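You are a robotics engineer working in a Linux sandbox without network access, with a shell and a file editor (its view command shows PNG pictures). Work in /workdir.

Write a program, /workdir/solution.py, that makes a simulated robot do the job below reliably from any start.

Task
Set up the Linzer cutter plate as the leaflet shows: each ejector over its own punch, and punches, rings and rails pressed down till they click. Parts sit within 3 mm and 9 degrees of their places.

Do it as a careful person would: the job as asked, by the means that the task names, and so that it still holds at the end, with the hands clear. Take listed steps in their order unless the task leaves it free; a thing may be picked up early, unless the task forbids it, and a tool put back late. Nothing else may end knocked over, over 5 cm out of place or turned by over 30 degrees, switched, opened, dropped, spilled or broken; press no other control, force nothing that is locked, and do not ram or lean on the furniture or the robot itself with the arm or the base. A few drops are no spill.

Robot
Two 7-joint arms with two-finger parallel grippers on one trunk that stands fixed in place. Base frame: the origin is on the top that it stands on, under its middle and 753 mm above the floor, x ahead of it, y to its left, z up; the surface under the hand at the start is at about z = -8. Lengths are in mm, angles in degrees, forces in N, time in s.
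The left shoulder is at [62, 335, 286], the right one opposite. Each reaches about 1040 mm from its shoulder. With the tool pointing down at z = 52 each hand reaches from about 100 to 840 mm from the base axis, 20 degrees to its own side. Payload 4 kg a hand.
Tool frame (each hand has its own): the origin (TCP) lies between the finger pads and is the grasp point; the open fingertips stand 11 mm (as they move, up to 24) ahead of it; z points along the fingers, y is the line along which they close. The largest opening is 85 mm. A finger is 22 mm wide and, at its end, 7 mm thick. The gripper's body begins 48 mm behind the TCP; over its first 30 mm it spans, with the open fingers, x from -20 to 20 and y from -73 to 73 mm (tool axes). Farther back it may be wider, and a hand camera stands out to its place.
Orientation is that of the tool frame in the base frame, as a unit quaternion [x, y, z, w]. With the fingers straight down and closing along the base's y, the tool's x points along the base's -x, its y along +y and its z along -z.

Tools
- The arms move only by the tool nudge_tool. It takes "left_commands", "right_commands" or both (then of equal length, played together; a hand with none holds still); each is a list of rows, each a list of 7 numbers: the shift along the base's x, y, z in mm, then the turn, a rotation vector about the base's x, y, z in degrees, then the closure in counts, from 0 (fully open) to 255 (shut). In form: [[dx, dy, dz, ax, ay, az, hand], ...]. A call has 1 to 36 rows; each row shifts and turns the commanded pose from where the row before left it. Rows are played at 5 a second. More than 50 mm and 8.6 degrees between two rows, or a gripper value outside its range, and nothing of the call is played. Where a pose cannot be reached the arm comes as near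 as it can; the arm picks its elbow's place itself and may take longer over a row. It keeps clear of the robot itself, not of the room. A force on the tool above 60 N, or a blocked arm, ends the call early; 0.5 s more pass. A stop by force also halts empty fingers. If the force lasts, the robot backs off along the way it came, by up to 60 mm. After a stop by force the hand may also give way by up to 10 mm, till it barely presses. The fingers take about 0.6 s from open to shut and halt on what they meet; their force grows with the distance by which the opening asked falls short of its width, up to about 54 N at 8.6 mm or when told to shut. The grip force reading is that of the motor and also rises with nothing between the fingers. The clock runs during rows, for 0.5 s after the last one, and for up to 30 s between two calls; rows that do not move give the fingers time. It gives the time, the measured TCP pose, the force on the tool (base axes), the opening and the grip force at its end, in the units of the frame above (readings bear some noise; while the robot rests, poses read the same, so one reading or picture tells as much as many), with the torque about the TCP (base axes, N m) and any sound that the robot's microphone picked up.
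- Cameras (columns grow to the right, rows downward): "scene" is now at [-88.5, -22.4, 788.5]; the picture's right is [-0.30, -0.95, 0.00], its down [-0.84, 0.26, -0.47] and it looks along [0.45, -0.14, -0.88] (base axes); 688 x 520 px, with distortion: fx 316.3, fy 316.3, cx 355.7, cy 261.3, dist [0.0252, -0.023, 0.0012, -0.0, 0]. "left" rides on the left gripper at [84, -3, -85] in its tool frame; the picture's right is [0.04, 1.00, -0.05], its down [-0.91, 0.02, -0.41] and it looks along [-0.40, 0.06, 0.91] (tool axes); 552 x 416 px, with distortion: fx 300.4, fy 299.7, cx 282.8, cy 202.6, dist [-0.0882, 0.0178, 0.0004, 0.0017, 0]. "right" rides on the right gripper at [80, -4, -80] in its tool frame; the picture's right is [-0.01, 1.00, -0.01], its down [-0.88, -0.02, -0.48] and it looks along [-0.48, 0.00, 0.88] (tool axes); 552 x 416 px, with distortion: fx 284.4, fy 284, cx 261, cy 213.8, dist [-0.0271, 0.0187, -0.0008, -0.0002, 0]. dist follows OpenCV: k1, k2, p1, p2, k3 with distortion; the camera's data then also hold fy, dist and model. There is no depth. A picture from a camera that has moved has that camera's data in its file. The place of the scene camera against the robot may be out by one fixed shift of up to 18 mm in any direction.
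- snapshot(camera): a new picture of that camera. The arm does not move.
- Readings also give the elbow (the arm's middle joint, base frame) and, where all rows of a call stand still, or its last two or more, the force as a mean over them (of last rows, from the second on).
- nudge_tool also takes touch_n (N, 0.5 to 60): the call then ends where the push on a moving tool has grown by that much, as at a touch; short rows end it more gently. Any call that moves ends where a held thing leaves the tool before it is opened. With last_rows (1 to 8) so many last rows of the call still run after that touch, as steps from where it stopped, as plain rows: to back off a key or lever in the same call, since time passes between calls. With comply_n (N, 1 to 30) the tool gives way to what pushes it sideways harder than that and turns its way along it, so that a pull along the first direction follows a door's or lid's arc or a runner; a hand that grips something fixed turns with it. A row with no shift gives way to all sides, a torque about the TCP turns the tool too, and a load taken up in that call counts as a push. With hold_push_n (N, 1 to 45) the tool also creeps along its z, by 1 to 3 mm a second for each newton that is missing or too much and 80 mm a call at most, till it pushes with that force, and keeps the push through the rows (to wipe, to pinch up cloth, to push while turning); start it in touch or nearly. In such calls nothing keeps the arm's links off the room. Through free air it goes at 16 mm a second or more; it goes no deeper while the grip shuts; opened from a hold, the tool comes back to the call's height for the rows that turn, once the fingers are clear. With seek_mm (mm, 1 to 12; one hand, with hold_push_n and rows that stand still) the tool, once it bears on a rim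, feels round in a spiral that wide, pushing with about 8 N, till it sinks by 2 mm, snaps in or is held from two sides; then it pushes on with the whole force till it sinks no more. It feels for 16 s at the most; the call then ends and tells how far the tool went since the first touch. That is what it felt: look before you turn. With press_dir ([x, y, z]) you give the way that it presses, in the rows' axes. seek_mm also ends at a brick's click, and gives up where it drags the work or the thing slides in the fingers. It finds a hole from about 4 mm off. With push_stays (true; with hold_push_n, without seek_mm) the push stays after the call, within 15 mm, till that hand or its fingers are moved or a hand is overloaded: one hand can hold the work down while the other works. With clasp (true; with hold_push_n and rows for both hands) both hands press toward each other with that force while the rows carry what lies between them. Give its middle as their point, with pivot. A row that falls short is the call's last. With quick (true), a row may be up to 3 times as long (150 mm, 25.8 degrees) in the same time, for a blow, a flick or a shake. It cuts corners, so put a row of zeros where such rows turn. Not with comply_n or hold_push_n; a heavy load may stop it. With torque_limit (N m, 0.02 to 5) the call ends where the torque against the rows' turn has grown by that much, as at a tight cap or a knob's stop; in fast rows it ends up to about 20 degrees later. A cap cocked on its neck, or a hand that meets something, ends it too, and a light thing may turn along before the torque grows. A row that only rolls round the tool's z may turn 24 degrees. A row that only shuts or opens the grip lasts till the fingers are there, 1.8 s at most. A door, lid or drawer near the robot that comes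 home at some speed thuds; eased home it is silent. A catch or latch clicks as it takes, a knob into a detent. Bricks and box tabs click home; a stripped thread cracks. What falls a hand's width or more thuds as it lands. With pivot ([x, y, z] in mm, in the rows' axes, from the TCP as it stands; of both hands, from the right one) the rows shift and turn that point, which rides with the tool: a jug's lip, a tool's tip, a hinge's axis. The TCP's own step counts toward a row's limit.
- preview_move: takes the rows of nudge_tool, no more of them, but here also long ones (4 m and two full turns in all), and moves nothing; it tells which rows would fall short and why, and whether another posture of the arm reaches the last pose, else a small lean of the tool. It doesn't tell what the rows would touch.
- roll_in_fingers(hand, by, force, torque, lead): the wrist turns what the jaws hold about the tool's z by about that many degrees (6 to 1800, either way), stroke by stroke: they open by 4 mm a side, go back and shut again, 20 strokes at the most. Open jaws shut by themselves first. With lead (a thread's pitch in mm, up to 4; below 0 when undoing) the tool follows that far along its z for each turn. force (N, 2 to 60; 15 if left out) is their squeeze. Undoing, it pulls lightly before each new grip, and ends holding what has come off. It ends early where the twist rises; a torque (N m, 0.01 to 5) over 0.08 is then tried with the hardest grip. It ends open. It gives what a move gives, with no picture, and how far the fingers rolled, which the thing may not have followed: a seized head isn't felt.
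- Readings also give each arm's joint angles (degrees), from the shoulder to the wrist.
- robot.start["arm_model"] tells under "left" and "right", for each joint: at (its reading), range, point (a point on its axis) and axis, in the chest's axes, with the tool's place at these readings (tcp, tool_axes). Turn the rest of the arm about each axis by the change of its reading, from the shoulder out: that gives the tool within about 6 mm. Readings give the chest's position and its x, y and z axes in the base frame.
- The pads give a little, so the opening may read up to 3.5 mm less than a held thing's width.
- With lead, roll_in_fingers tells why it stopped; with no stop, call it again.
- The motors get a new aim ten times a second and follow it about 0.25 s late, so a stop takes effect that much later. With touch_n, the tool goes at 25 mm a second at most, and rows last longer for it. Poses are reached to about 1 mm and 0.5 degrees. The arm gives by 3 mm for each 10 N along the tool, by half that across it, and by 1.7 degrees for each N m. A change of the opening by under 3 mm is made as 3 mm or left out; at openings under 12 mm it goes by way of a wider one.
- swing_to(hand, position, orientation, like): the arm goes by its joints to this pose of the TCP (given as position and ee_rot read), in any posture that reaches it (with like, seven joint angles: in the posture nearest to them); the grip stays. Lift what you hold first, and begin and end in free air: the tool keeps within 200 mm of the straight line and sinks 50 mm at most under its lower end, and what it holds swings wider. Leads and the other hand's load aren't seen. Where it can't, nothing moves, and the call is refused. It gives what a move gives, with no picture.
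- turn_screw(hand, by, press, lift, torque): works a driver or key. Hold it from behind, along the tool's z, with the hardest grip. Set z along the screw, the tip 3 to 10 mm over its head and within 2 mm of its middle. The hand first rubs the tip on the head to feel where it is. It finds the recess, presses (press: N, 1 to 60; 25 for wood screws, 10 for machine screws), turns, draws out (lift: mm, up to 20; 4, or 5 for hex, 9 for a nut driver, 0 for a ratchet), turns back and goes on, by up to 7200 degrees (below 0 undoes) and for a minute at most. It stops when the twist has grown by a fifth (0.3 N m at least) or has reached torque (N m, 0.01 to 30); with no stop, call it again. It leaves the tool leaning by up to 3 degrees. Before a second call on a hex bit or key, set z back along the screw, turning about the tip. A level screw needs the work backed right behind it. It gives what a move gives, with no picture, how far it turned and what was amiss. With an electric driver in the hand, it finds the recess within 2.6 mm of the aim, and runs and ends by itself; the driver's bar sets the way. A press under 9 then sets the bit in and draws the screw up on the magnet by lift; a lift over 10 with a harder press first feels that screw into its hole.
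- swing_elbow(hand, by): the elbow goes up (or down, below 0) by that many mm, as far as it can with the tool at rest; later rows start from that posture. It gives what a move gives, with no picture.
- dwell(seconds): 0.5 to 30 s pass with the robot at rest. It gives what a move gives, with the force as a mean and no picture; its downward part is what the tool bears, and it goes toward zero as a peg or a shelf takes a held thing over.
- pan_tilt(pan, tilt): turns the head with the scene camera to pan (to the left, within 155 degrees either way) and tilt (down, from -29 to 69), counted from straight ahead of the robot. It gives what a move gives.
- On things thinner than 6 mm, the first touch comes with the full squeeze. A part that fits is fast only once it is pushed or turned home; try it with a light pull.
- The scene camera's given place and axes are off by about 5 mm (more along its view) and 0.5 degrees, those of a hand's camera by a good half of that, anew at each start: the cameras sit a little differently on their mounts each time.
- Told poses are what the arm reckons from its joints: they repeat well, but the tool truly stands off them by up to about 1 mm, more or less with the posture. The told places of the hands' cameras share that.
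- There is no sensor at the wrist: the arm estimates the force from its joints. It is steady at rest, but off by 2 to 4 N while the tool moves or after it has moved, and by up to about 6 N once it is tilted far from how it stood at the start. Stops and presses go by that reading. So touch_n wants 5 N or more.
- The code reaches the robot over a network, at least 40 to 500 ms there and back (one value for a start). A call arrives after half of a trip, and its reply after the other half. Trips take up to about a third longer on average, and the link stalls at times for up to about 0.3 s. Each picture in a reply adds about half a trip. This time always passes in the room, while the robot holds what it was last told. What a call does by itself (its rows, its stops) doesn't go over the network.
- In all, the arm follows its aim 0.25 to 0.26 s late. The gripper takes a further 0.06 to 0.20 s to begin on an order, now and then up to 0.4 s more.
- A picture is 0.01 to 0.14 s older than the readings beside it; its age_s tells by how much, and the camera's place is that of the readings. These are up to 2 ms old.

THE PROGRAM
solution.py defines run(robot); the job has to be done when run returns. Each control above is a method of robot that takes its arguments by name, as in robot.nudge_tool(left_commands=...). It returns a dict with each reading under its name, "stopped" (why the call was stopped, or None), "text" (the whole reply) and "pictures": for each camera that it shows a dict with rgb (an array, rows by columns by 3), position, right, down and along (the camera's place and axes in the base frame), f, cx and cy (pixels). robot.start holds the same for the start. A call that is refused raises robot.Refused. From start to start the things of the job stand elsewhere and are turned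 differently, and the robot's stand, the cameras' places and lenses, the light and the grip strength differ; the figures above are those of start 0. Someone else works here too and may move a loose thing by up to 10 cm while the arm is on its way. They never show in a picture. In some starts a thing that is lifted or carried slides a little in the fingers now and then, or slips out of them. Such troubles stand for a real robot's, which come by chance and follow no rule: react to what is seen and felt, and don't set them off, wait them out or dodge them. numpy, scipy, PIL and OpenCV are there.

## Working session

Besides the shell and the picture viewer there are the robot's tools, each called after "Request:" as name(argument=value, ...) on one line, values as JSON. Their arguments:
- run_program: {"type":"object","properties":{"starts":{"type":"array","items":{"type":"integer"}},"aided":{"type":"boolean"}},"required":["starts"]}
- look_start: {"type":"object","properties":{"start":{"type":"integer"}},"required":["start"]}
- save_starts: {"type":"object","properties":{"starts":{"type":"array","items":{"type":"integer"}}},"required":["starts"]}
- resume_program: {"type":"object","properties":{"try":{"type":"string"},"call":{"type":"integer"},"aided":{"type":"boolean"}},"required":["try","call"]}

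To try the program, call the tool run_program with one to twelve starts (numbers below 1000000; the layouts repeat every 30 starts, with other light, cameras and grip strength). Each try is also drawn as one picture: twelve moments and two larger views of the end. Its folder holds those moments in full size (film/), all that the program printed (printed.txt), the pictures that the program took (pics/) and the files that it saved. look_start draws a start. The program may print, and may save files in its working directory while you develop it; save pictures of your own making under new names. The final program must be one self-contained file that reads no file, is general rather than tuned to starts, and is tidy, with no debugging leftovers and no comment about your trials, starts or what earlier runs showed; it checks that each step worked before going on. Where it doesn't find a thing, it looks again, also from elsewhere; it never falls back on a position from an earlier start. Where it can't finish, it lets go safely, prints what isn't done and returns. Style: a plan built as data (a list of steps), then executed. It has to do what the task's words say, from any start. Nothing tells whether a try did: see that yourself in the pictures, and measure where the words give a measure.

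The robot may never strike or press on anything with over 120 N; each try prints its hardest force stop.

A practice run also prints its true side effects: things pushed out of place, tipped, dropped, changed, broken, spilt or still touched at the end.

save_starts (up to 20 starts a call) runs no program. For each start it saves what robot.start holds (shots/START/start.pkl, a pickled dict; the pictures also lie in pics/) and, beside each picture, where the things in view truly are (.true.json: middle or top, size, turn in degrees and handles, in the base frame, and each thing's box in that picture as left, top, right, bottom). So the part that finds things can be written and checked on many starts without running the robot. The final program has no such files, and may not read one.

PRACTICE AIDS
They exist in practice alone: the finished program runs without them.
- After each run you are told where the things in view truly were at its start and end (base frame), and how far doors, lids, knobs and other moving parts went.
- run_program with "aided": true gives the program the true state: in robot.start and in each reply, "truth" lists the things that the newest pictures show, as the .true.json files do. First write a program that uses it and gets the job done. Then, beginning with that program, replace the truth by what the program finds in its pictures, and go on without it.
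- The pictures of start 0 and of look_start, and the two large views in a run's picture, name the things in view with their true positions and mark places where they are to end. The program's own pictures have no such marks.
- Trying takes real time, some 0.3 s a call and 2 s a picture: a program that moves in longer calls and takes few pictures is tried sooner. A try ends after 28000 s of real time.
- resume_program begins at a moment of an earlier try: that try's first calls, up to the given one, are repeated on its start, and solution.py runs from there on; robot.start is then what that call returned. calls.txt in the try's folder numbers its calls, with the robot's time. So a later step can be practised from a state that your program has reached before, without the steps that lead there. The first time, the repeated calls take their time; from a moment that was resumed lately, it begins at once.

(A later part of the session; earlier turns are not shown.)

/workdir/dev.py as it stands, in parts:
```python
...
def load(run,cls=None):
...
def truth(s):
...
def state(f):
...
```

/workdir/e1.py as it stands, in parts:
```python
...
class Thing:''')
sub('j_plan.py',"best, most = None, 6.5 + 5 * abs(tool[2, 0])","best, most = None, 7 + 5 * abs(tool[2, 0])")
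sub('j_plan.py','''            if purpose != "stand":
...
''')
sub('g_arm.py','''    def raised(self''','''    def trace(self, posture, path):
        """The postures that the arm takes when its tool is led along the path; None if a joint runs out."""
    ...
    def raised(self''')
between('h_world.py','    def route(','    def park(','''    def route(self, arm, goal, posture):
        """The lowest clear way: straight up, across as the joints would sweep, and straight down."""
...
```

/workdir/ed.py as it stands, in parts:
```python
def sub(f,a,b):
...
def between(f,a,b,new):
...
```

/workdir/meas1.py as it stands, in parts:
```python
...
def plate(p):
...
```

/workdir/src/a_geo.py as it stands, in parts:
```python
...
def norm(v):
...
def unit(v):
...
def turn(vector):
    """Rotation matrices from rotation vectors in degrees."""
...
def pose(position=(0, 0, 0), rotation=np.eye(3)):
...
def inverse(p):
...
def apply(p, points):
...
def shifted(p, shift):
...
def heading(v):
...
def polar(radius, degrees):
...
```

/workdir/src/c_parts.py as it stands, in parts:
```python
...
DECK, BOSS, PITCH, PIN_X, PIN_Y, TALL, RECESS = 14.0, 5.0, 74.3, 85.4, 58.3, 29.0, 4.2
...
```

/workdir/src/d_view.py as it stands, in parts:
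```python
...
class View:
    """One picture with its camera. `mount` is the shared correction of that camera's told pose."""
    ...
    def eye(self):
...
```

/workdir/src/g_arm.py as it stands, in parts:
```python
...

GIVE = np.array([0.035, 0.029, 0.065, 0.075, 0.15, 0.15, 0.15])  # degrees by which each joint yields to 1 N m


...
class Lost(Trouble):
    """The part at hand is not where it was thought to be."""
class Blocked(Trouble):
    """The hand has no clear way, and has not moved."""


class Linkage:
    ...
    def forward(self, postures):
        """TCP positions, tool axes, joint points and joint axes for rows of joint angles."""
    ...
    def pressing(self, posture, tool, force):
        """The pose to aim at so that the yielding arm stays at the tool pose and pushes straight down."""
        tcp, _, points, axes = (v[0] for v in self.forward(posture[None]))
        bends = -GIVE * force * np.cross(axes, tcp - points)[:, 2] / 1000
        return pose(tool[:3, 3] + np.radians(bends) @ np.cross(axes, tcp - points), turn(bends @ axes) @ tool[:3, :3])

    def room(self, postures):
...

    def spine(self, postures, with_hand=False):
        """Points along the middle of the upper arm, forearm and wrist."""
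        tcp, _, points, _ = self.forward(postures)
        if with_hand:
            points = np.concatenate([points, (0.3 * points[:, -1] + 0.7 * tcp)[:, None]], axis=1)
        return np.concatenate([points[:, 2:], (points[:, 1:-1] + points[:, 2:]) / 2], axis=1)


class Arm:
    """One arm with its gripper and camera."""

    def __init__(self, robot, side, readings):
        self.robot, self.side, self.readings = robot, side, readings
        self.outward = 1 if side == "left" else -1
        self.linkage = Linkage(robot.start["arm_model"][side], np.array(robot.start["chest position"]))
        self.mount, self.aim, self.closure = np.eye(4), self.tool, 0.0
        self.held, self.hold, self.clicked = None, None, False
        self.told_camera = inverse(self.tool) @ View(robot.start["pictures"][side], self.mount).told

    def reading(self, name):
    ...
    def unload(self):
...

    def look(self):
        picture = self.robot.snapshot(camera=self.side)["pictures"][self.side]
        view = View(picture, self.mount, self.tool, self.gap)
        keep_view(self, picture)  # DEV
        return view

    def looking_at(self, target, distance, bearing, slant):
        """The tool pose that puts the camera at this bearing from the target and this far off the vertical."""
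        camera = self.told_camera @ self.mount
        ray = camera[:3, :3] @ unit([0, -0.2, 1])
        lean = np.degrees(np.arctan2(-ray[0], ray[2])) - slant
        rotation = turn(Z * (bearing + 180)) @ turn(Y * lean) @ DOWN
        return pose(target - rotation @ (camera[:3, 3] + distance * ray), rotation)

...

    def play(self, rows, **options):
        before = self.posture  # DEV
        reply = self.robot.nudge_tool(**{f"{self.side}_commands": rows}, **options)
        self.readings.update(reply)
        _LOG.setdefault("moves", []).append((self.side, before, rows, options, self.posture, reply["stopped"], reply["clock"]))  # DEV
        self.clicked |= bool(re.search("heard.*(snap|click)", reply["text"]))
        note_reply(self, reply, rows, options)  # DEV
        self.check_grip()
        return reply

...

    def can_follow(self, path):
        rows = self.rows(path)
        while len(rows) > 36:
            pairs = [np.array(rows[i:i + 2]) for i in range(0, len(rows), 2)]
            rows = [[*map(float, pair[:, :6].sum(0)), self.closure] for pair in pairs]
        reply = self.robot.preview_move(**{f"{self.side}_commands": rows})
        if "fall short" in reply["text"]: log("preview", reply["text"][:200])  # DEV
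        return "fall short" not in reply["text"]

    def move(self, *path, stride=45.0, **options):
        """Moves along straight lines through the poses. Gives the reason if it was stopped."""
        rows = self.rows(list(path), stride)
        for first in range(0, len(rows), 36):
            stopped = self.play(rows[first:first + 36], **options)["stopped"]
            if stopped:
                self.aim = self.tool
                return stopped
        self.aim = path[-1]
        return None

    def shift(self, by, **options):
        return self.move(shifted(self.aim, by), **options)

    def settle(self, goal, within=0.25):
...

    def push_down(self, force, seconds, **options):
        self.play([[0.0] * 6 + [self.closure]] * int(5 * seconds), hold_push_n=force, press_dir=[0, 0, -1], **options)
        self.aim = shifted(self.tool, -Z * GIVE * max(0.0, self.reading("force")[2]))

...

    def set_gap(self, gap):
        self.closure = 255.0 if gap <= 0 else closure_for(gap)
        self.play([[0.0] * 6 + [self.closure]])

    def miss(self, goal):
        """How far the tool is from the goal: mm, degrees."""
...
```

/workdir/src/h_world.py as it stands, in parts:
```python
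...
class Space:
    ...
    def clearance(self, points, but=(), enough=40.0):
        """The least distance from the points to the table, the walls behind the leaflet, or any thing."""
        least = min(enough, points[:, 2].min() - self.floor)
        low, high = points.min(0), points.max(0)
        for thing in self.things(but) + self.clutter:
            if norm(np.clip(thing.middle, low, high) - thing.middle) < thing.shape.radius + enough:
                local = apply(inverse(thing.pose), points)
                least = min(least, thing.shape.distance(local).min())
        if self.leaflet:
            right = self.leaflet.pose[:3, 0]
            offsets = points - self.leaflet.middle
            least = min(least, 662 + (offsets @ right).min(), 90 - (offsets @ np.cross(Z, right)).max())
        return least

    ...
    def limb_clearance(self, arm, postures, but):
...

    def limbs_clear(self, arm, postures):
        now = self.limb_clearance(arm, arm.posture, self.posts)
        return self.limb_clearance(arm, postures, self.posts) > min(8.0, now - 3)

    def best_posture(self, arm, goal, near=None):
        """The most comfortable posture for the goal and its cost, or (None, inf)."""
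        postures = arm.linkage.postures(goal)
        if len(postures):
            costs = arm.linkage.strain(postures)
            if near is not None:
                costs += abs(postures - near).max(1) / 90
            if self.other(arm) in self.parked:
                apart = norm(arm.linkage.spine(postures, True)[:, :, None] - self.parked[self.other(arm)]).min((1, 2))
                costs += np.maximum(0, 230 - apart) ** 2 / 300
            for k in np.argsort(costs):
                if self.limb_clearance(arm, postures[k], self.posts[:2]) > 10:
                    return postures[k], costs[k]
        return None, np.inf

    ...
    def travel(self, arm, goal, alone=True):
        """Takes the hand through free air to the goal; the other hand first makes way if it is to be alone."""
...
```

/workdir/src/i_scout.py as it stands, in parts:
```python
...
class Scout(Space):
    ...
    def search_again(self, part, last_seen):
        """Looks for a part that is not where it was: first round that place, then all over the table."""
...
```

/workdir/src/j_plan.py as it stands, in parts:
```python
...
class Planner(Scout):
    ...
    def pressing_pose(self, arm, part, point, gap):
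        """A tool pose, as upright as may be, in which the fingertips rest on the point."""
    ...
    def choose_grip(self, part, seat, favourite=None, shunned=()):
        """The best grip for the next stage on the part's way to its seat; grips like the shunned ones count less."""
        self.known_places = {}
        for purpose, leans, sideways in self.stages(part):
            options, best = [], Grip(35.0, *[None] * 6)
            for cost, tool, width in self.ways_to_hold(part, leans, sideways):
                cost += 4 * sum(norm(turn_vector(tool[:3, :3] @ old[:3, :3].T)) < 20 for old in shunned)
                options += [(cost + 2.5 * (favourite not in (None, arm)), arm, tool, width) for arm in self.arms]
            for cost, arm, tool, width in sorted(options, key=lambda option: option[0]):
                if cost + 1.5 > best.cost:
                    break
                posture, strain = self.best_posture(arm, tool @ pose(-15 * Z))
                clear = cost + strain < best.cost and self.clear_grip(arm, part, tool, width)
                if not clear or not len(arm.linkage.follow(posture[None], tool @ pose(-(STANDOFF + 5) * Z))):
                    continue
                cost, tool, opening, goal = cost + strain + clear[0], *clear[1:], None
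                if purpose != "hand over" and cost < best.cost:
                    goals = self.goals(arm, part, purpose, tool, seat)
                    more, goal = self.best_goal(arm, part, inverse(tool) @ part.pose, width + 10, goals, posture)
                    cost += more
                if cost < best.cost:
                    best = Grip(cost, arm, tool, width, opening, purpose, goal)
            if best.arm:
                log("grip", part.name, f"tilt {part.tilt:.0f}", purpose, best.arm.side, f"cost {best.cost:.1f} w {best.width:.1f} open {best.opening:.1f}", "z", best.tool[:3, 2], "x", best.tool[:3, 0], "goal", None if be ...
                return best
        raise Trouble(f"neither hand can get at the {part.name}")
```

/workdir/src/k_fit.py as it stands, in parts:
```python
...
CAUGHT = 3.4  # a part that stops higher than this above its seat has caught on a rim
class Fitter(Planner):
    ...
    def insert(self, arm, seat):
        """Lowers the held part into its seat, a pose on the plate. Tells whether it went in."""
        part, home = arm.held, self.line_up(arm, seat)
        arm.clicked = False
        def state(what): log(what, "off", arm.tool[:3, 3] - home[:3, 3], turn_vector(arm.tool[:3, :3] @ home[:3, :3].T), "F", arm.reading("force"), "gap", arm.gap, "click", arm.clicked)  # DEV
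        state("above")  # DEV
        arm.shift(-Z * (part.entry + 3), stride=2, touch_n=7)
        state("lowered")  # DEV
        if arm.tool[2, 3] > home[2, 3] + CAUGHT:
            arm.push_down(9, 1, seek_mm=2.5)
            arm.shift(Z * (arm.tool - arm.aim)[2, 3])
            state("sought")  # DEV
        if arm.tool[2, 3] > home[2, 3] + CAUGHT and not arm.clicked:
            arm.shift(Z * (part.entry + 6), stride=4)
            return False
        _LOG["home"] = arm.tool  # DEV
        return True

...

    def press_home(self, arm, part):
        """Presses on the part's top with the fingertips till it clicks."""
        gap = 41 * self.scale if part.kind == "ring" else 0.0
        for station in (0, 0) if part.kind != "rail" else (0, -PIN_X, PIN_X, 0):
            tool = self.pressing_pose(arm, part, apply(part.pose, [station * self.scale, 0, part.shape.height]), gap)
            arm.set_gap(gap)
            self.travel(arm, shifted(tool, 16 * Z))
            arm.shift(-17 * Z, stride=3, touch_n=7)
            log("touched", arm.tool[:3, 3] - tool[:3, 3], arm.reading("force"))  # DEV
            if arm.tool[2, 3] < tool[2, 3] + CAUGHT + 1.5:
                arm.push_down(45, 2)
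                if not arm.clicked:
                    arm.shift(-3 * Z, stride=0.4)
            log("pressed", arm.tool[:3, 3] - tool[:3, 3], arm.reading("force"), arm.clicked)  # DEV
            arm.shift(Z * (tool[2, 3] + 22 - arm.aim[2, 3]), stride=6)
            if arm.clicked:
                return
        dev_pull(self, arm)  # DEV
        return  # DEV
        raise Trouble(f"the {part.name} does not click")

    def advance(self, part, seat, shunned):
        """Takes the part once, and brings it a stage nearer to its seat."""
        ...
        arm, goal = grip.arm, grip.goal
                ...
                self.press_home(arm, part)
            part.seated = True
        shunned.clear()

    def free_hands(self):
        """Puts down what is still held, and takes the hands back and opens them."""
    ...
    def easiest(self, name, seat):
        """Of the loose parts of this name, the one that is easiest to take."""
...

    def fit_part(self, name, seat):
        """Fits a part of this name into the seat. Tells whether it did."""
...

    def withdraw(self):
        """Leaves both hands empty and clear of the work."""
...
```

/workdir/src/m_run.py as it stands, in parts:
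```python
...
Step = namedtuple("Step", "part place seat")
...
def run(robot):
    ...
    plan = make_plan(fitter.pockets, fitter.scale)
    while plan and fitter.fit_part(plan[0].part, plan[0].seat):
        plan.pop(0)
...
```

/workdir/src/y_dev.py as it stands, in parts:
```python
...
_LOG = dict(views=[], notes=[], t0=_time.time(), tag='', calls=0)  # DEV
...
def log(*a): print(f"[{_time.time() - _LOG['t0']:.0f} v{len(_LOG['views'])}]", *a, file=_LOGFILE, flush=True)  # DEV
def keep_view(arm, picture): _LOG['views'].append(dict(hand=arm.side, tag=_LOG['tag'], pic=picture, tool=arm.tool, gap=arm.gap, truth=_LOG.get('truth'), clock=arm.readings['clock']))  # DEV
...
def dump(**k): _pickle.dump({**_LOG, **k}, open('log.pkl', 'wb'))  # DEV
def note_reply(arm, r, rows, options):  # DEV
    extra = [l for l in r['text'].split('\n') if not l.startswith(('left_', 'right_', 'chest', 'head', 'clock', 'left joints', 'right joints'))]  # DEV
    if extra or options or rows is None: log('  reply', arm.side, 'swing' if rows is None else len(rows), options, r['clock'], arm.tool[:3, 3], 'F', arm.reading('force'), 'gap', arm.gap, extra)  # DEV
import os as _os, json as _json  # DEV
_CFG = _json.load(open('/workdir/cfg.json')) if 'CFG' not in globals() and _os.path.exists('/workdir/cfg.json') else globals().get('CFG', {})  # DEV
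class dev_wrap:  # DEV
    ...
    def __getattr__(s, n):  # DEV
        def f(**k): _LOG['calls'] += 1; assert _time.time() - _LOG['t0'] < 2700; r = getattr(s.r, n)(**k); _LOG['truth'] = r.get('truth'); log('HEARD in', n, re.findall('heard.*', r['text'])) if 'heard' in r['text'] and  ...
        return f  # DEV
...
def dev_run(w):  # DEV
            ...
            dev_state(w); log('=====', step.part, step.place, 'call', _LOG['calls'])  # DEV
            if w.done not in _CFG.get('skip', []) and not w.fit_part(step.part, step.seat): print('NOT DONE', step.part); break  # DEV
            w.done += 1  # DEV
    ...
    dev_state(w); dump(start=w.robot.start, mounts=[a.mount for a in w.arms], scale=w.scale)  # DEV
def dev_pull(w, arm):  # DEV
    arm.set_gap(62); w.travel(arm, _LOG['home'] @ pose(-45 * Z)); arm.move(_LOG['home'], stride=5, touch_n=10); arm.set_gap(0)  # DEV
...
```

View /workdir/v/m.png

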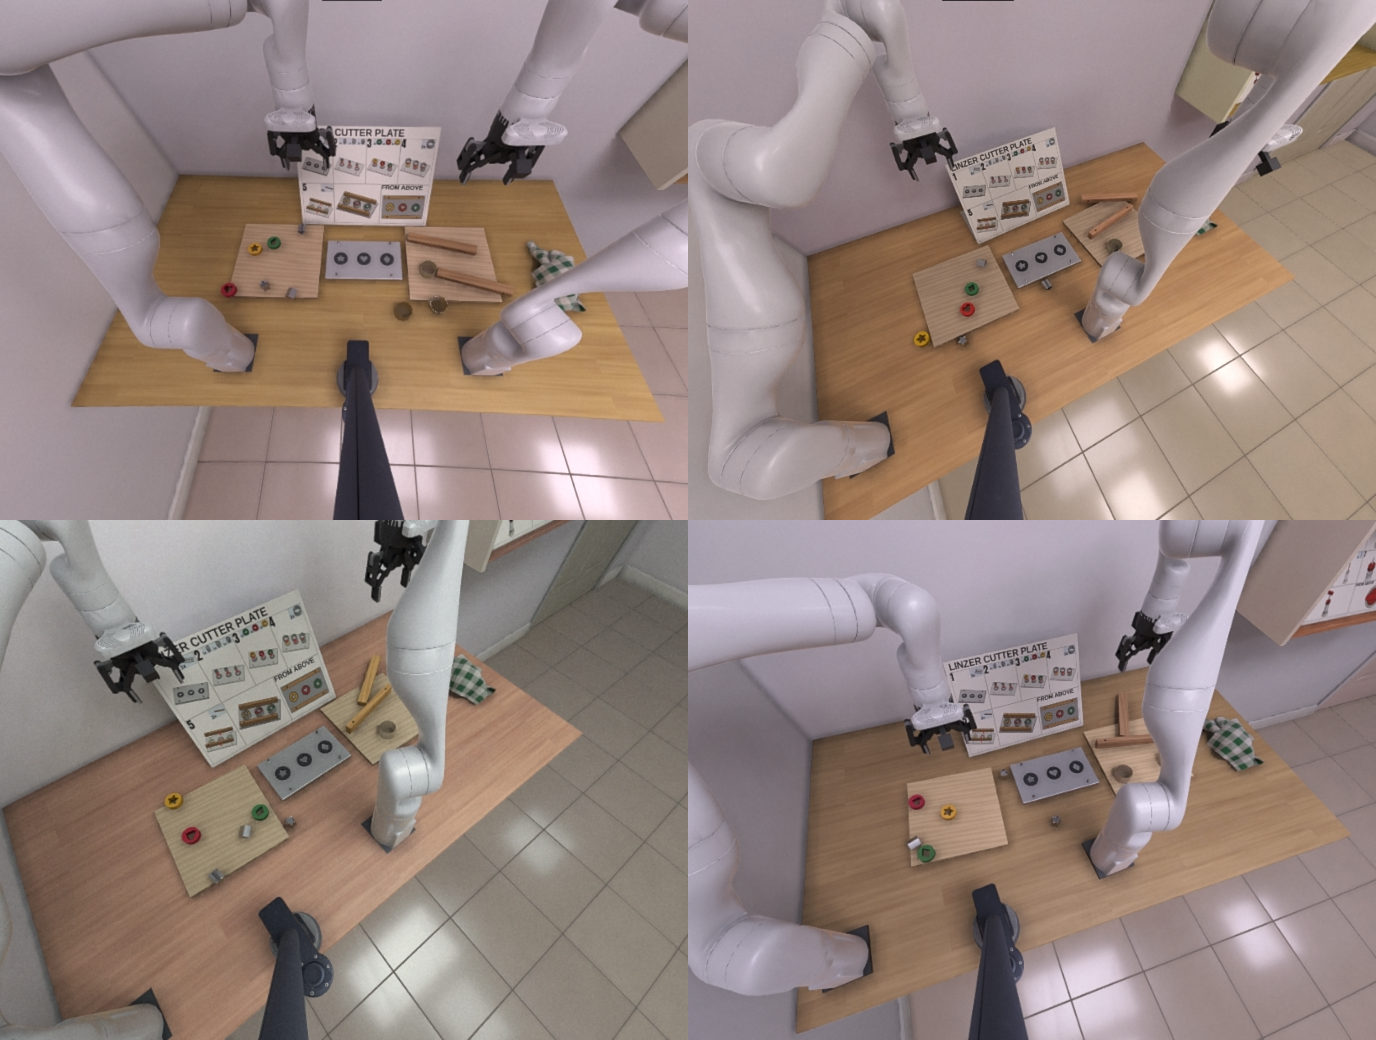

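View /workdir/runs/016_start8/film.png

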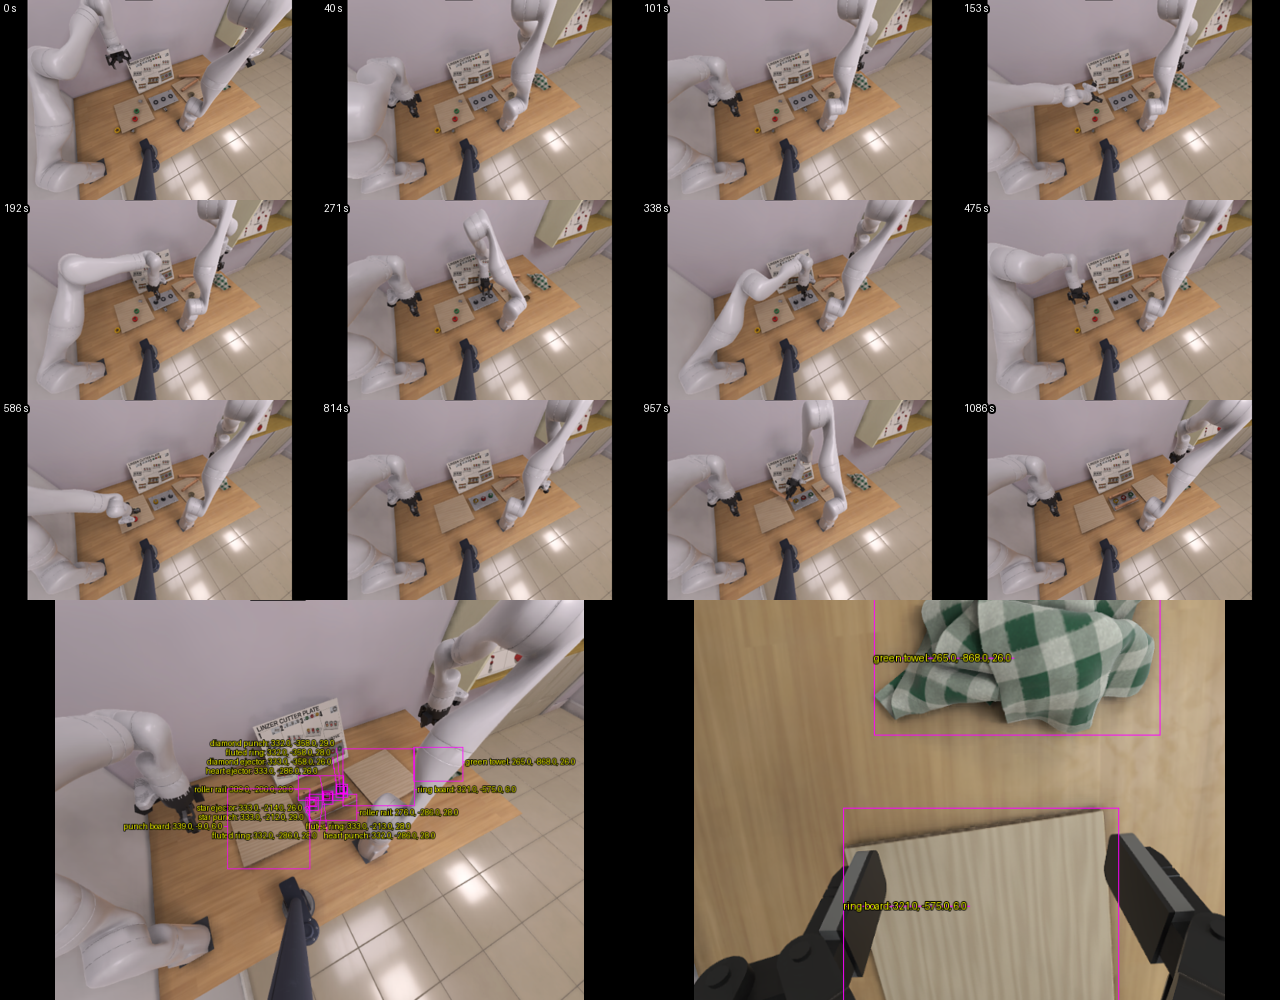

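```bash
cd /workdir && cat > t9.py <<'E'
from dev import *
for s,pts in {1:[(178,175),(73,405),(554,180),(662,421)],8:[(120,257),(137,519),(456,142),(606,276)],27:[(2,286),(90,518),(582,214)],29:[(124,221),(109,512),(662,313)]}.items():
    st=pickle.load(open(f'shots/{s}/start.pkl','rb')); p=st['pictures']['scene']; v=View(p,np.eye(4))
    K=np.array([[v.focal[0],0,v.centre[0]],[0,v.focal[1],v.centre[1]],[0,0,1]])
    r=np.c_[cv2.undistortPoints(np.float32(pts)[:,None],K,np.array(v.distortion))[:,0],np.ones(len(pts))]@v.pose[:3,:3].T
    T={t['name']:t for t in truth(s)}
    fl=T['cutter plate']['foot_top_z'][0]
    P=v.eye+r*(fl-v.eye[2])/r[:,2:]
    lf=T['cutter plate leaflet']
    d=unit(P[0]-P[1]); n=np.cross(Z,d)
    print(s,P[:,:2].round().tolist(),'edge heading',heading(d).round(1),'leaflet',lf['centre'],lf.get('turn',lf.get('turned')),'dist',((P[0]-lf['centre'])@n).round(),'back',((P[0]-lf['centre'])@d).round(),'shoulder',((P[0]-[62,335,0])@n).round(),'plate',T['cutter plate']['centre'], 'elbow', st['left_elbow'], ((P[0]-st['left_elbow'])@n).round())
for s in range(30):
    T={t['name']:t for t in truth(s)}; lf=T['cutter plate leaflet']; k=[k for k in lf if 'turn' in k][0]
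    st=pickle.load(open(f'shots/{s}/start.pkl','rb'))
    right=np.r_[polar(1,lf[k]),0]
    print(s,lf['centre'],lf[k],T['cutter plate'][k],'shoulder off',round(-(np.array([62,335,0])-lf['centre'])@right),'elbow off',round(-(np.array(st['left_elbow'])-lf['centre'])@right),end=' | ')
for r in ('016_start1','016_start8'):
    w=state(r+'/state*'); print(w.leaflet.middle,heading(w.leaflet.pose[:3,0]))
E
python3 t9.py
```

```text
1 [[737.0, 694.0], [-49.0, 690.0], [728.0, -743.0], [-61.0, -726.0]] edge heading 0.2 leaflet [600.0, -20.0, 136.0] None dist 713.0 back 140.0 shoulder 356.0 plate [357.0, -18.0, 14.0] elbow [206.8, 333.1, 680.0] 358.0
8 [[721.0, 430.0], [-28.0, 450.0], [685.0, -999.0], [-98.0, -980.0]] edge heading -1.5 leaflet [590.0, -307.0, 122.0] None dist 740.0 back 111.0 shoulder 112.0 plate [333.0, -285.0, 13.0] elbow [302.1, 131.0, 567.1] 310.0
27 [[758.0, 440.0], [109.0, 424.0], [-88.0, -975.0]] edge heading 1.5 leaflet [604.0, -285.0, 138.0] None dist 721.0 back 172.0 shoulder 87.0 plate [360.0, -279.0, 13.0] elbow [300.9, 135.0, 571.2] 293.0
29 [[778.0, 392.0], [-17.0, 429.0], [-96.0, -1003.0]] edge heading -2.7 leaflet [593.0, -278.0, 119.0] None dist 678.0 back 153.0 shoulder 90.0 plate [344.0, -300.0, 5.0] elbow [225.0, 232.0, 660.0] 185.0Traceback (most recent call last):
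  File "/workdir/t9.py", line 13, in <module>
    T={t['name']:t for t in truth(s)}; lf=T['cutter plate leaflet']; k=[k for k in lf if 'turn' in k][0]
                                                                       ~~~~~~~~~~~~~~~~~~~~~~~~~~~~~~^^^
IndexError: list index out of range
```

```bash
cd /workdir && cat > t9.py <<'E'
from dev import *
print(truth(1)[0].keys())
for s in range(30):
    T={t['name']:t for t in truth(s)}; lf=T.get('cutter plate leaflet'); k=[k for k in lf if 'yaw' in k or 'deg' in k][0]
    st=pickle.load(open(f'shots/{s}/start.pkl','rb'))
    right=np.r_[polar(1,lf[k]),0]
    print(s,lf['centre'][:2],lf[k],T['cutter plate']['centre'][:2],T['cutter plate'][k],'sh',round(-(np.array([62,335,0])-lf['centre'])@right),'el',round(-(np.array(st['left_elbow'])-lf['centre'])@right), 'towel',T.get('green towel',{}).get('centre'))
for r in ('016_start1','016_start8'):
    w=state(r+'/state*'); print(w.leaflet.middle,heading(w.leaflet.pose[:3,0]))
E
python3 t9.py
```

```text
dict_keys(['name', 'centre', 'size', 'yaw', 'tilt', 'foot_top_z', 'box'])
0 [598.0, -178.0] -87.0 [356.0, -192.0] -87.0 sh 540 el 404 towel [333.0, -778.0, 18.0]
1 [600.0, -20.0] -90.0 [357.0, -18.0] -90.0 sh 355 el 353 towel None
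2 [596.0, 16.0] -97.0 [341.0, 6.0] -97.0 sh 252 el 280 towel None
3 [579.0, 58.0] -90.0 [333.0, 37.0] -88.0 sh 277 el 325 towel None
4 [614.0, 39.0] -84.0 [374.0, 13.0] -84.0 sh 352 el 285 towel [381.0, -573.0, 16.0]
5 [596.0, 50.0] -93.0 [343.0, 51.0] -91.0 sh 257 el 223 towel [281.0, -532.0, 19.0]
6 [610.0, 71.0] -93.0 [364.0, 75.0] -92.0 sh 235 el 214 towel [288.0, -506.0, 24.0]
7 [580.0, -122.0] -84.0 [318.0, -117.0] -85.0 sh 509 el 346 towel [314.0, -703.0, 20.0]
8 [590.0, -307.0] -88.0 [333.0, -285.0] -91.0 sh 660 el 448 towel [265.0, -868.0, 26.0]
9 [595.0, -52.0] -98.0 [341.0, 2.0] -97.0 sh 309 el 302 towel None
10 [625.0, 42.0] -95.0 [387.0, 49.0] -82.0 sh 243 el 260 towel [268.0, -533.0, 26.0]
11 [567.0, 72.0] -86.0 [324.0, 54.0] -86.0 sh 298 el 274 towel [312.0, -532.0, 20.0]
12 [594.0, 19.0] -84.0 [392.0, -26.0] -87.0 sh 370 el 330 towel None
13 [605.0, 97.0] -90.0 [348.0, 85.0] -89.0 sh 238 el 197 towel [303.0, -500.0, 23.0]
14 [571.0, -77.0] -91.0 [341.0, -53.0] -94.0 sh 403 el 361 towel [265.0, -632.0, 25.0]
15 [591.0, 8.0] -81.0 [342.0, -30.0] -83.0 sh 406 el 302 towel [357.0, -616.0, 24.0]
16 [604.0, 80.0] -93.0 [353.0, 60.0] -91.0 sh 226 el 242 towel [287.0, -523.0, 18.0]
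17 [616.0, 19.0] -89.0 [373.0, 16.0] -89.0 sh 326 el 377 towel [326.0, -568.0, 23.0]
18 [598.0, -195.0] -85.0 [358.0, -246.0] -85.0 sh 575 el 427 towel [353.0, -833.0, 20.0]
19 [589.0, 20.0] -88.0 [345.0, 27.0] -87.0 sh 333 el 275 towel [316.0, -559.0, 26.0]
20 [621.0, 51.0] -94.0 [379.0, 66.0] -94.0 sh 244 el 240 towel [288.0, -513.0, 17.0]
21 [564.0, -110.0] -88.0 [321.0, -116.0] -88.0 sh 462 el 282 towel [281.0, -702.0, 17.0]
22 [626.0, 79.0] -94.0 [377.0, 75.0] -93.0 sh 216 el 168 towel [293.0, -505.0, 16.0]
23 [569.0, 39.0] -90.0 [326.0, 39.0] -90.0 sh 296 el 286 towel None
24 [571.0, -188.0] -96.0 [331.0, -164.0] -96.0 sh 467 el 335 towel [218.0, -739.0, 23.0]
25 [631.0, -28.0] -91.0 [371.0, -29.0] -91.0 sh 353 el 282 towel [304.0, -612.0, 22.0]
26 [563.0, 66.0] -87.0 [304.0, 34.0] -88.0 sh 295 el 250 towel [271.0, -552.0, 20.0]
27 [604.0, -285.0] -91.0 [360.0, -279.0] -91.0 sh 610 el 415 towel [291.0, -862.0, 26.0]
28 [579.0, 71.0] -86.0 [347.0, 63.0] -84.0 sh 299 el 316 towel [343.0, -531.0, 24.0]
29 [593.0, -278.0] -91.0 [344.0, -300.0] -93.0 sh 604 el 503 towel [256.0, -880.0, 17.0]
[606.1  -20.02 142.18] -90.50570345542576
[ 603.38 -303.8   141.67] -87.28417414113238
```

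```bash
cd /workdir && cat > t9.py <<'E'
from dev import *
for s,(wx,pts) in {1:(735,[(617,133),(660,190)]),8:(700,[(489,92),(540,123)]),29:(750,[(535,68),(598,123)])}.items():
    st=pickle.load(open(f'shots/{s}/start.pkl','rb')); p=st['pictures']['scene']; v=View(p,np.eye(4))
    K=np.array([[v.focal[0],0,v.centre[0]],[0,v.focal[1],v.centre[1]],[0,0,1]])
    r=np.c_[cv2.undistortPoints(np.float32(pts)[:,None],K,np.array(v.distortion))[:,0],np.ones(len(pts))]@v.pose[:3,:3].T
    a=v.eye+r[0]*(wx-v.eye[0])/r[0,0]; b=v.eye+r[1]*(a[2]-v.eye[2])/r[1,2]
    print(s,a,b)
E
python3 t9.py
```

```text
1 [ 735.   -817.6   186.82] [ 493.58 -828.94  186.82]
8 [  700.   -1099.05   185.3 ] [  447.09 -1115.37   185.3 ]
29 [  750.   -1116.74   228.18] [  422.1  -1074.4    228.18]
```

```bash
cd /workdir && python3 - <<'E'
from ed import *
sub('g_arm.py','''GIVE = np.array([0.035, 0.029, 0.065, 0.075, 0.15, 0.15, 0.15])  # degrees by which each joint yields to 1 N m
''','''JOINT_GIVE = np.array([0.065] * 4 + [0.2] * 3)  # degrees by which each joint yields to 1 N m
TOOL_GIVE = 0.27  # mm by which the tool yields on top of that to 1 N along it
''')
sub('g_arm.py','''        bends = -GIVE * force * np.cross(axes, tcp - points)[:, 2] / 1000
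        return pose(tool[:3, 3] + np.radians(bends) @ np.cross(axes, tcp - points), turn(bends @ axes) @ tool[:3, :3])
''','''        levers = np.cross(axes, tcp - points)
        bends = -JOINT_GIVE * force * levers[:, 2] / 1000
        return pose(tool[:3, 3] + np.radians(bends) @ levers - TOOL_GIVE * force * Z, turn(bends @ axes) @ tool[:3, :3])
''')
sub('g_arm.py','''    """The hand has no clear way, and has not moved."""
''','''    """The hand has no clear way from where it is."""


class Slack(Trouble):
    """The part stands in the seat, but the seat does not take hold of it."""
''')
sub('g_arm.py','''        self.held, self.hold, self.clicked = None, None, False
''','''        self.held, self.hold, self.clicked, self.popped = None, None, False, False
''')
between('g_arm.py','    def look(self):','    def looking_at','''    def heed(self, reply):
        """Takes in a reply's readings and sounds, and makes sure that a held part is still held."""
        self.readings.update(reply)
        for sound in re.findall("snap|click|pop", " ".join(re.findall("heard:.*", reply["text"]))):
            self.clicked = sound != "pop"
            self.popped |= sound == "pop"
        if self.held and (self.gap < 8 or "left the tool" in reply["text"]):
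            name, self.aim = self.held.name, self.tool
            self.unload()
            raise Lost(f"the {name} slipped out")
        return reply

    def look(self):
        picture = self.heed(self.robot.snapshot(camera=self.side))["pictures"][self.side]
        keep_view(self, picture)  # DEV
        return View(picture, self.mount, self.tool, self.gap)

''')
between('g_arm.py','    def play(self','    def can_follow','''    def play(self, rows, **options):
        return self.heed(self.robot.nudge_tool(**{f"{self.side}_commands": rows}, **options))

''')
between('g_arm.py','    def move(self','    def shift','''    def move(self, *path, stride=45.0, **options):
        """Moves along straight lines through the poses. Gives the reason if it was stopped."""
        rows = self.rows(list(path), stride)
        for first in range(0, len(rows), 36):
            reply = self.play(rows[first:first + 36], **options)
            if reply["stopped"]:
                self.aim = self.tool
                if "left the tool" in reply["text"] and len(path) == 1:
                    return self.move(*path, stride=stride, **options)
                return reply["stopped"]
        self.aim = path[-1]
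        return None

''')
between('g_arm.py','    def push_down','    def set_gap','''    def seek(self):
        """Feels round under a light push till the held part sinks into its seat."""
        self.play([[0.0] * 6 + [self.closure]] * 5, hold_push_n=9, press_dir=[0, 0, -1], seek_mm=2.5)
        self.aim = shifted(self.tool, -Z * TOOL_GIVE * max(0.0, self.reading("force")[2]))
        self.move(self.tool)

    def press(self):
        """Builds up a straight downward push till something clicks or the fingers slip, and takes it off again."""
        start, posture, force = self.tool, self.posture, 0.0
        for wanted in (14, 23, 31, 38, 44, 49, 50):
            force += wanted - self.reading("force")[2]
            drift = (self.tool - start)[:3, 3] * [1, 1, 0]
            stopped = self.move(self.linkage.pressing(posture, shifted(start, -drift), min(force, wanted + 20)), stride=4)
            log("  press", wanted, round(force), "F", self.reading("force"), "drift", (self.tool - start)[:3, 3], self.gap, self.clicked)  # DEV
            if stopped or self.clicked or self.miss(start)[0] > 4.5:
                break
        self.move(start, stride=8)

    def swing(self, goal, posture):
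        try:
            reply = self.robot.swing_to(hand=self.side, position=goal[:3, 3].tolist(), like=posture.tolist(),
                                        orientation=Rotation.from_matrix(goal[:3, :3]).as_quat().tolist())
        except self.robot.Refused as refusal:
            log("refused", refusal)  # DEV
            raise Blocked(f"the {self.side} arm cannot get there") from refusal
        stopped = self.heed(reply)["stopped"]
        self.aim = self.tool if stopped else goal
        return stopped

''')
between('y_dev.py','def note_reply','import os as _os','''def note_reply(n, k, r):  # DEV
    if n in ('preview_move', 'pan_tilt'): return  # DEV
    side = k.get('hand') or k.get('camera') or ('left' if 'left_commands' in k else 'right')  # DEV
    extra = [l[:110] for l in r['text'].split('\\n') if l.startswith(('heard', 'stopped', 'left hand', 'right hand', 'the '))]  # DEV
    options = {a: b for a, b in k.items() if a.endswith(('_n', '_mm'))}  # DEV
    if (extra or options) and side != 'scene': log('  reply', side, n, len(k.get(side + '_commands', [])), options, r.get('clock'), r.get(side + '_position'), 'F', r.get(side + '_force'), 'gap', r.get(side + '_finger_gap'), extra)  # DEV
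''')
sub('y_dev.py',"""log('HEARD in', n, re.findall('heard.*', r['text'])) if 'heard' in r['text'] and n != 'nudge_tool' else 0; return r""","note_reply(n, k, r); return r")
between('y_dev.py','def dev_pull',None,'')
sub('y_dev.py','step.seat)','step.seats)')

sub('h_world.py','''            least = min(least, 662 + (offsets @ right).min(), 90 - (offsets @ np.cross(Z, right)).max())
''','''            to_wall = max(662, 55 + (self.leaflet.middle - self.arms[0].linkage.shoulder) @ right)
            least = min(least, to_wall + (offsets @ right).min(), 90 - (offsets @ np.cross(Z, right)).max())
''')
sub('h_world.py','the table, the walls behind the leaflet, or any thing','any thing, the table, or the walls behind and left of it')
between('h_world.py','    def limbs_clear','    def best_posture','''    def limbs_clear(self, arm, postures):
        """Whether the arm keeps off the room and the other arm on its way through these postures."""
        other, postures = self.other(arm), np.vstack([arm.posture, postures])
        apart = arm.linkage.apart(postures, other.linkage.spine(other.posture[None], True)[0])
        return (apart.min() > min(200, apart[0] - 8, apart[-1] - 8) and self.limb_clearance(arm, postures, self.posts)
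                > min(8.0, self.limb_clearance(arm, postures[[0, -1]], self.posts) - 4))

''')
sub('h_world.py','''                apart = norm(arm.linkage.spine(postures, True)[:, :, None] - self.parked[self.other(arm)]).min((1, 2))
                costs += np.maximum(0, 230 - apart) ** 2 / 300
''','''                costs += np.maximum(0, 230 - arm.linkage.apart(postures, self.parked[self.other(arm)])) ** 2 / 300
''')
between('g_arm.py','    def spine(self','\n\nclass Arm','''    def spine(self, postures, whole=False):
        """Points along the middle of the upper arm, forearm and wrist; the whole has the shoulder and hand, too."""
        tcp, _, points, _ = self.forward(postures)
        if whole:
            points = np.concatenate([points, (0.3 * points[:, -1] + 0.7 * tcp)[:, None]], axis=1)
        return np.concatenate([points[:, 2 - whole:], (points[:, 1:-1] + points[:, 2:]) / 2], axis=1)

    def apart(self, postures, points):
        """How near the arm's middle comes to the points in each posture."""
        return norm(self.spine(postures, True)[:, :, None] - points).min((1, 2))
''')

sub('k_fit.py','''            arm.push_down(9, 1, seek_mm=2.5)
            arm.shift(Z * (arm.tool - arm.aim)[2, 3])
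''','''            arm.seek()
''')
sub('k_fit.py','''        _LOG["home"] = arm.tool  # DEV
''','')
between('k_fit.py','    def press_home','    def advance','''    def press_on(self, arm, part, station=0.0):
        """Presses on the part's top with the fingertips. Tells whether it clicked."""
        gap = 46.6 * self.scale - 7.5 if part.kind == "ring" else 0.0
        tool = self.pressing_pose(arm, part, apply(part.pose, [station * self.scale, 0, part.shape.height]), gap)
        arm.clicked = False
        arm.set_gap(gap)
        self.travel(arm, shifted(tool, 16 * Z))
        arm.shift(-17 * Z, stride=3, touch_n=7)
        log("touched", arm.tool[:3, 3] - tool[:3, 3], arm.reading("force"))  # DEV
        if arm.tool[2, 3] < tool[2, 3] + CAUGHT + 1.5:
            arm.press()
        arm.shift(Z * (tool[2, 3] + 22 - arm.aim[2, 3]), stride=6)
        return arm.clicked

    def press_home(self, arm, part):
        stations = (0, -PIN_X, PIN_X, 0) if part.kind == "rail" else (0, 0)
        if not any(self.press_on(arm, part, station) for station in stations):
            raise Slack(f"the {part.name} does not click there")

    def press_again(self):
        """After the sound of something coming out of its seat, presses once more on all that has clicked."""
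        for arm in self.arms:
            if arm.popped:
                arm.popped = False
                for part in self.parts:
                    if part.seated and part.kind != "ejector":
                        self.press_on(arm, part)

''')
sub('k_fit.py','''            part.seated = True
''','''            part.seated = True
            self.press_again()
''')
between('k_fit.py','    def fit_part','    def withdraw','''    def fit_part(self, name, seats):
        """Fits a part of this name into the first of the seats that is free and takes it. Tells whether it did."""
        fitted = [inverse(self.plate.pose) @ part.pose for part in self.parts if part.name == name and part.seated]
        seats = [seat for seat in seats if all(norm((seat - taken)[:3, 3]) > 10 for taken in fitted)]
        part, shunned, lost = self.easiest(name, seats[0]), [], False
        for _ in range(14):
            try:
                self.free_hands()
                if lost or part.pose is None:
                    self.search_again(part, None if part.pose is None else part.middle)
                    lost = False
                self.advance(part, seats[0], shunned)
            except (Trouble, self.robot.Refused) as trouble:
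                log("TROUBLE", trouble)  # DEV
                print(f"Trying again: {trouble}.")
                part.mishaps += 1
                lost |= isinstance(trouble, Lost)
                if isinstance(trouble, Slack):
                    seats.append(seats.pop(0))
            if part.seated:
                return True
        return False

''')
between('m_run.py','Step = ','def run','''Step = namedtuple("Step", "part place seats")


def make_plan(pockets, scale):
    """The leaflet's steps in their order: each part, and the seats (poses on the plate) that may take it."""
    bosses = dict(zip(pockets, (-PITCH, 0, PITCH)))
    steps = ([(f"{name} punch", "in its pocket", [(x, 0, DECK)]) for name, x in bosses.items()]
             + [(f"{name} ejector", "over its punch", [(x, 0, DECK + BOSS)]) for name, x in bosses.items()]
             + [("ring", "round an ejector", [(x, 0, DECK) for x in bosses.values()])] * 3
             + [("rail", "on a pair of pins", [(0, PIN_Y, DECK), (0, -PIN_Y, DECK)])] * 2)
    return [Step(part, place, [pose(seat) for seat in scale * np.array(seats)]) for part, place, seats in steps]


''')
sub('m_run.py','plan[0].seat)','plan[0].seats)')
sub('j_plan.py','''self.best_posture(arm, tool @ pose(-15 * Z))
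''','''self.best_posture(arm, tool @ pose(-15 * Z), arm.posture if favourite else None)
''')
E
python3 build.py; grep -m3 snapshot runs/016_start1/calls.txt | cut -c1-300; python3 -c "
import pickle; L=pickle.load(open('/workdir/runs/016_start8/log.pkl','rb')); print([v['clock'] for v in L['views'][:5]])"; grep -rn "snapshot" /workdir/*.py | grep -v solution | head -5; ls runs/003_start4 | head -20
```

```text
1868 lines
1 0.3 s snapshot
8 19.4 s snapshot
11 23.6 s snapshot
[16.9, 26.4, 33.5, 35.6, 37.8]
/workdir/base.py:30:        r=s.r.snapshot(camera=h); 
/workdir/x1.py:14:            arm.shift(8 * Z, stride=2); r = self.robot.snapshot(camera=arm.side)
calls.txt
diamond_ejector.pkl
diamond_punch.pkl
film
film.png
fluted_ring0.pkl
fluted_ring1.pkl
fluted_ring2.pkl
heart_ejector.pkl
heart_punch.pkl
leaf0.pkl
leaf1.pkl
leaf2.pkl
leaf3.pkl
leaf4.pkl
leaf5.pkl
leaf6.pkl
pics
plate0.pkl
plate1.pkl
```

```bash
cd /workdir && wc -l t[3-7].py && cat t4.py | head -60
```

```text
  31 t3.py
   5 t4.py
  25 t5.py
  13 t6.py
   3 t7.py
  77 total
exec(open('t3.py').read())
for s in map(int,sys.argv[1:]):
    w,vs=prep2(s); kit(w); t=time.time(); rec=[]
    log=lambda *a: rec.append(' '.join(map(str,[a[1][:3]+a[1][-5:-4],*a[3:]])).replace(' []',''))
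    w.find_parts(w.parts,vs,[335,w.plate.middle[1]],[240,540]); print(s,round(time.time()-t),check(w,s)); print('   ',' | '.join(rec))
```

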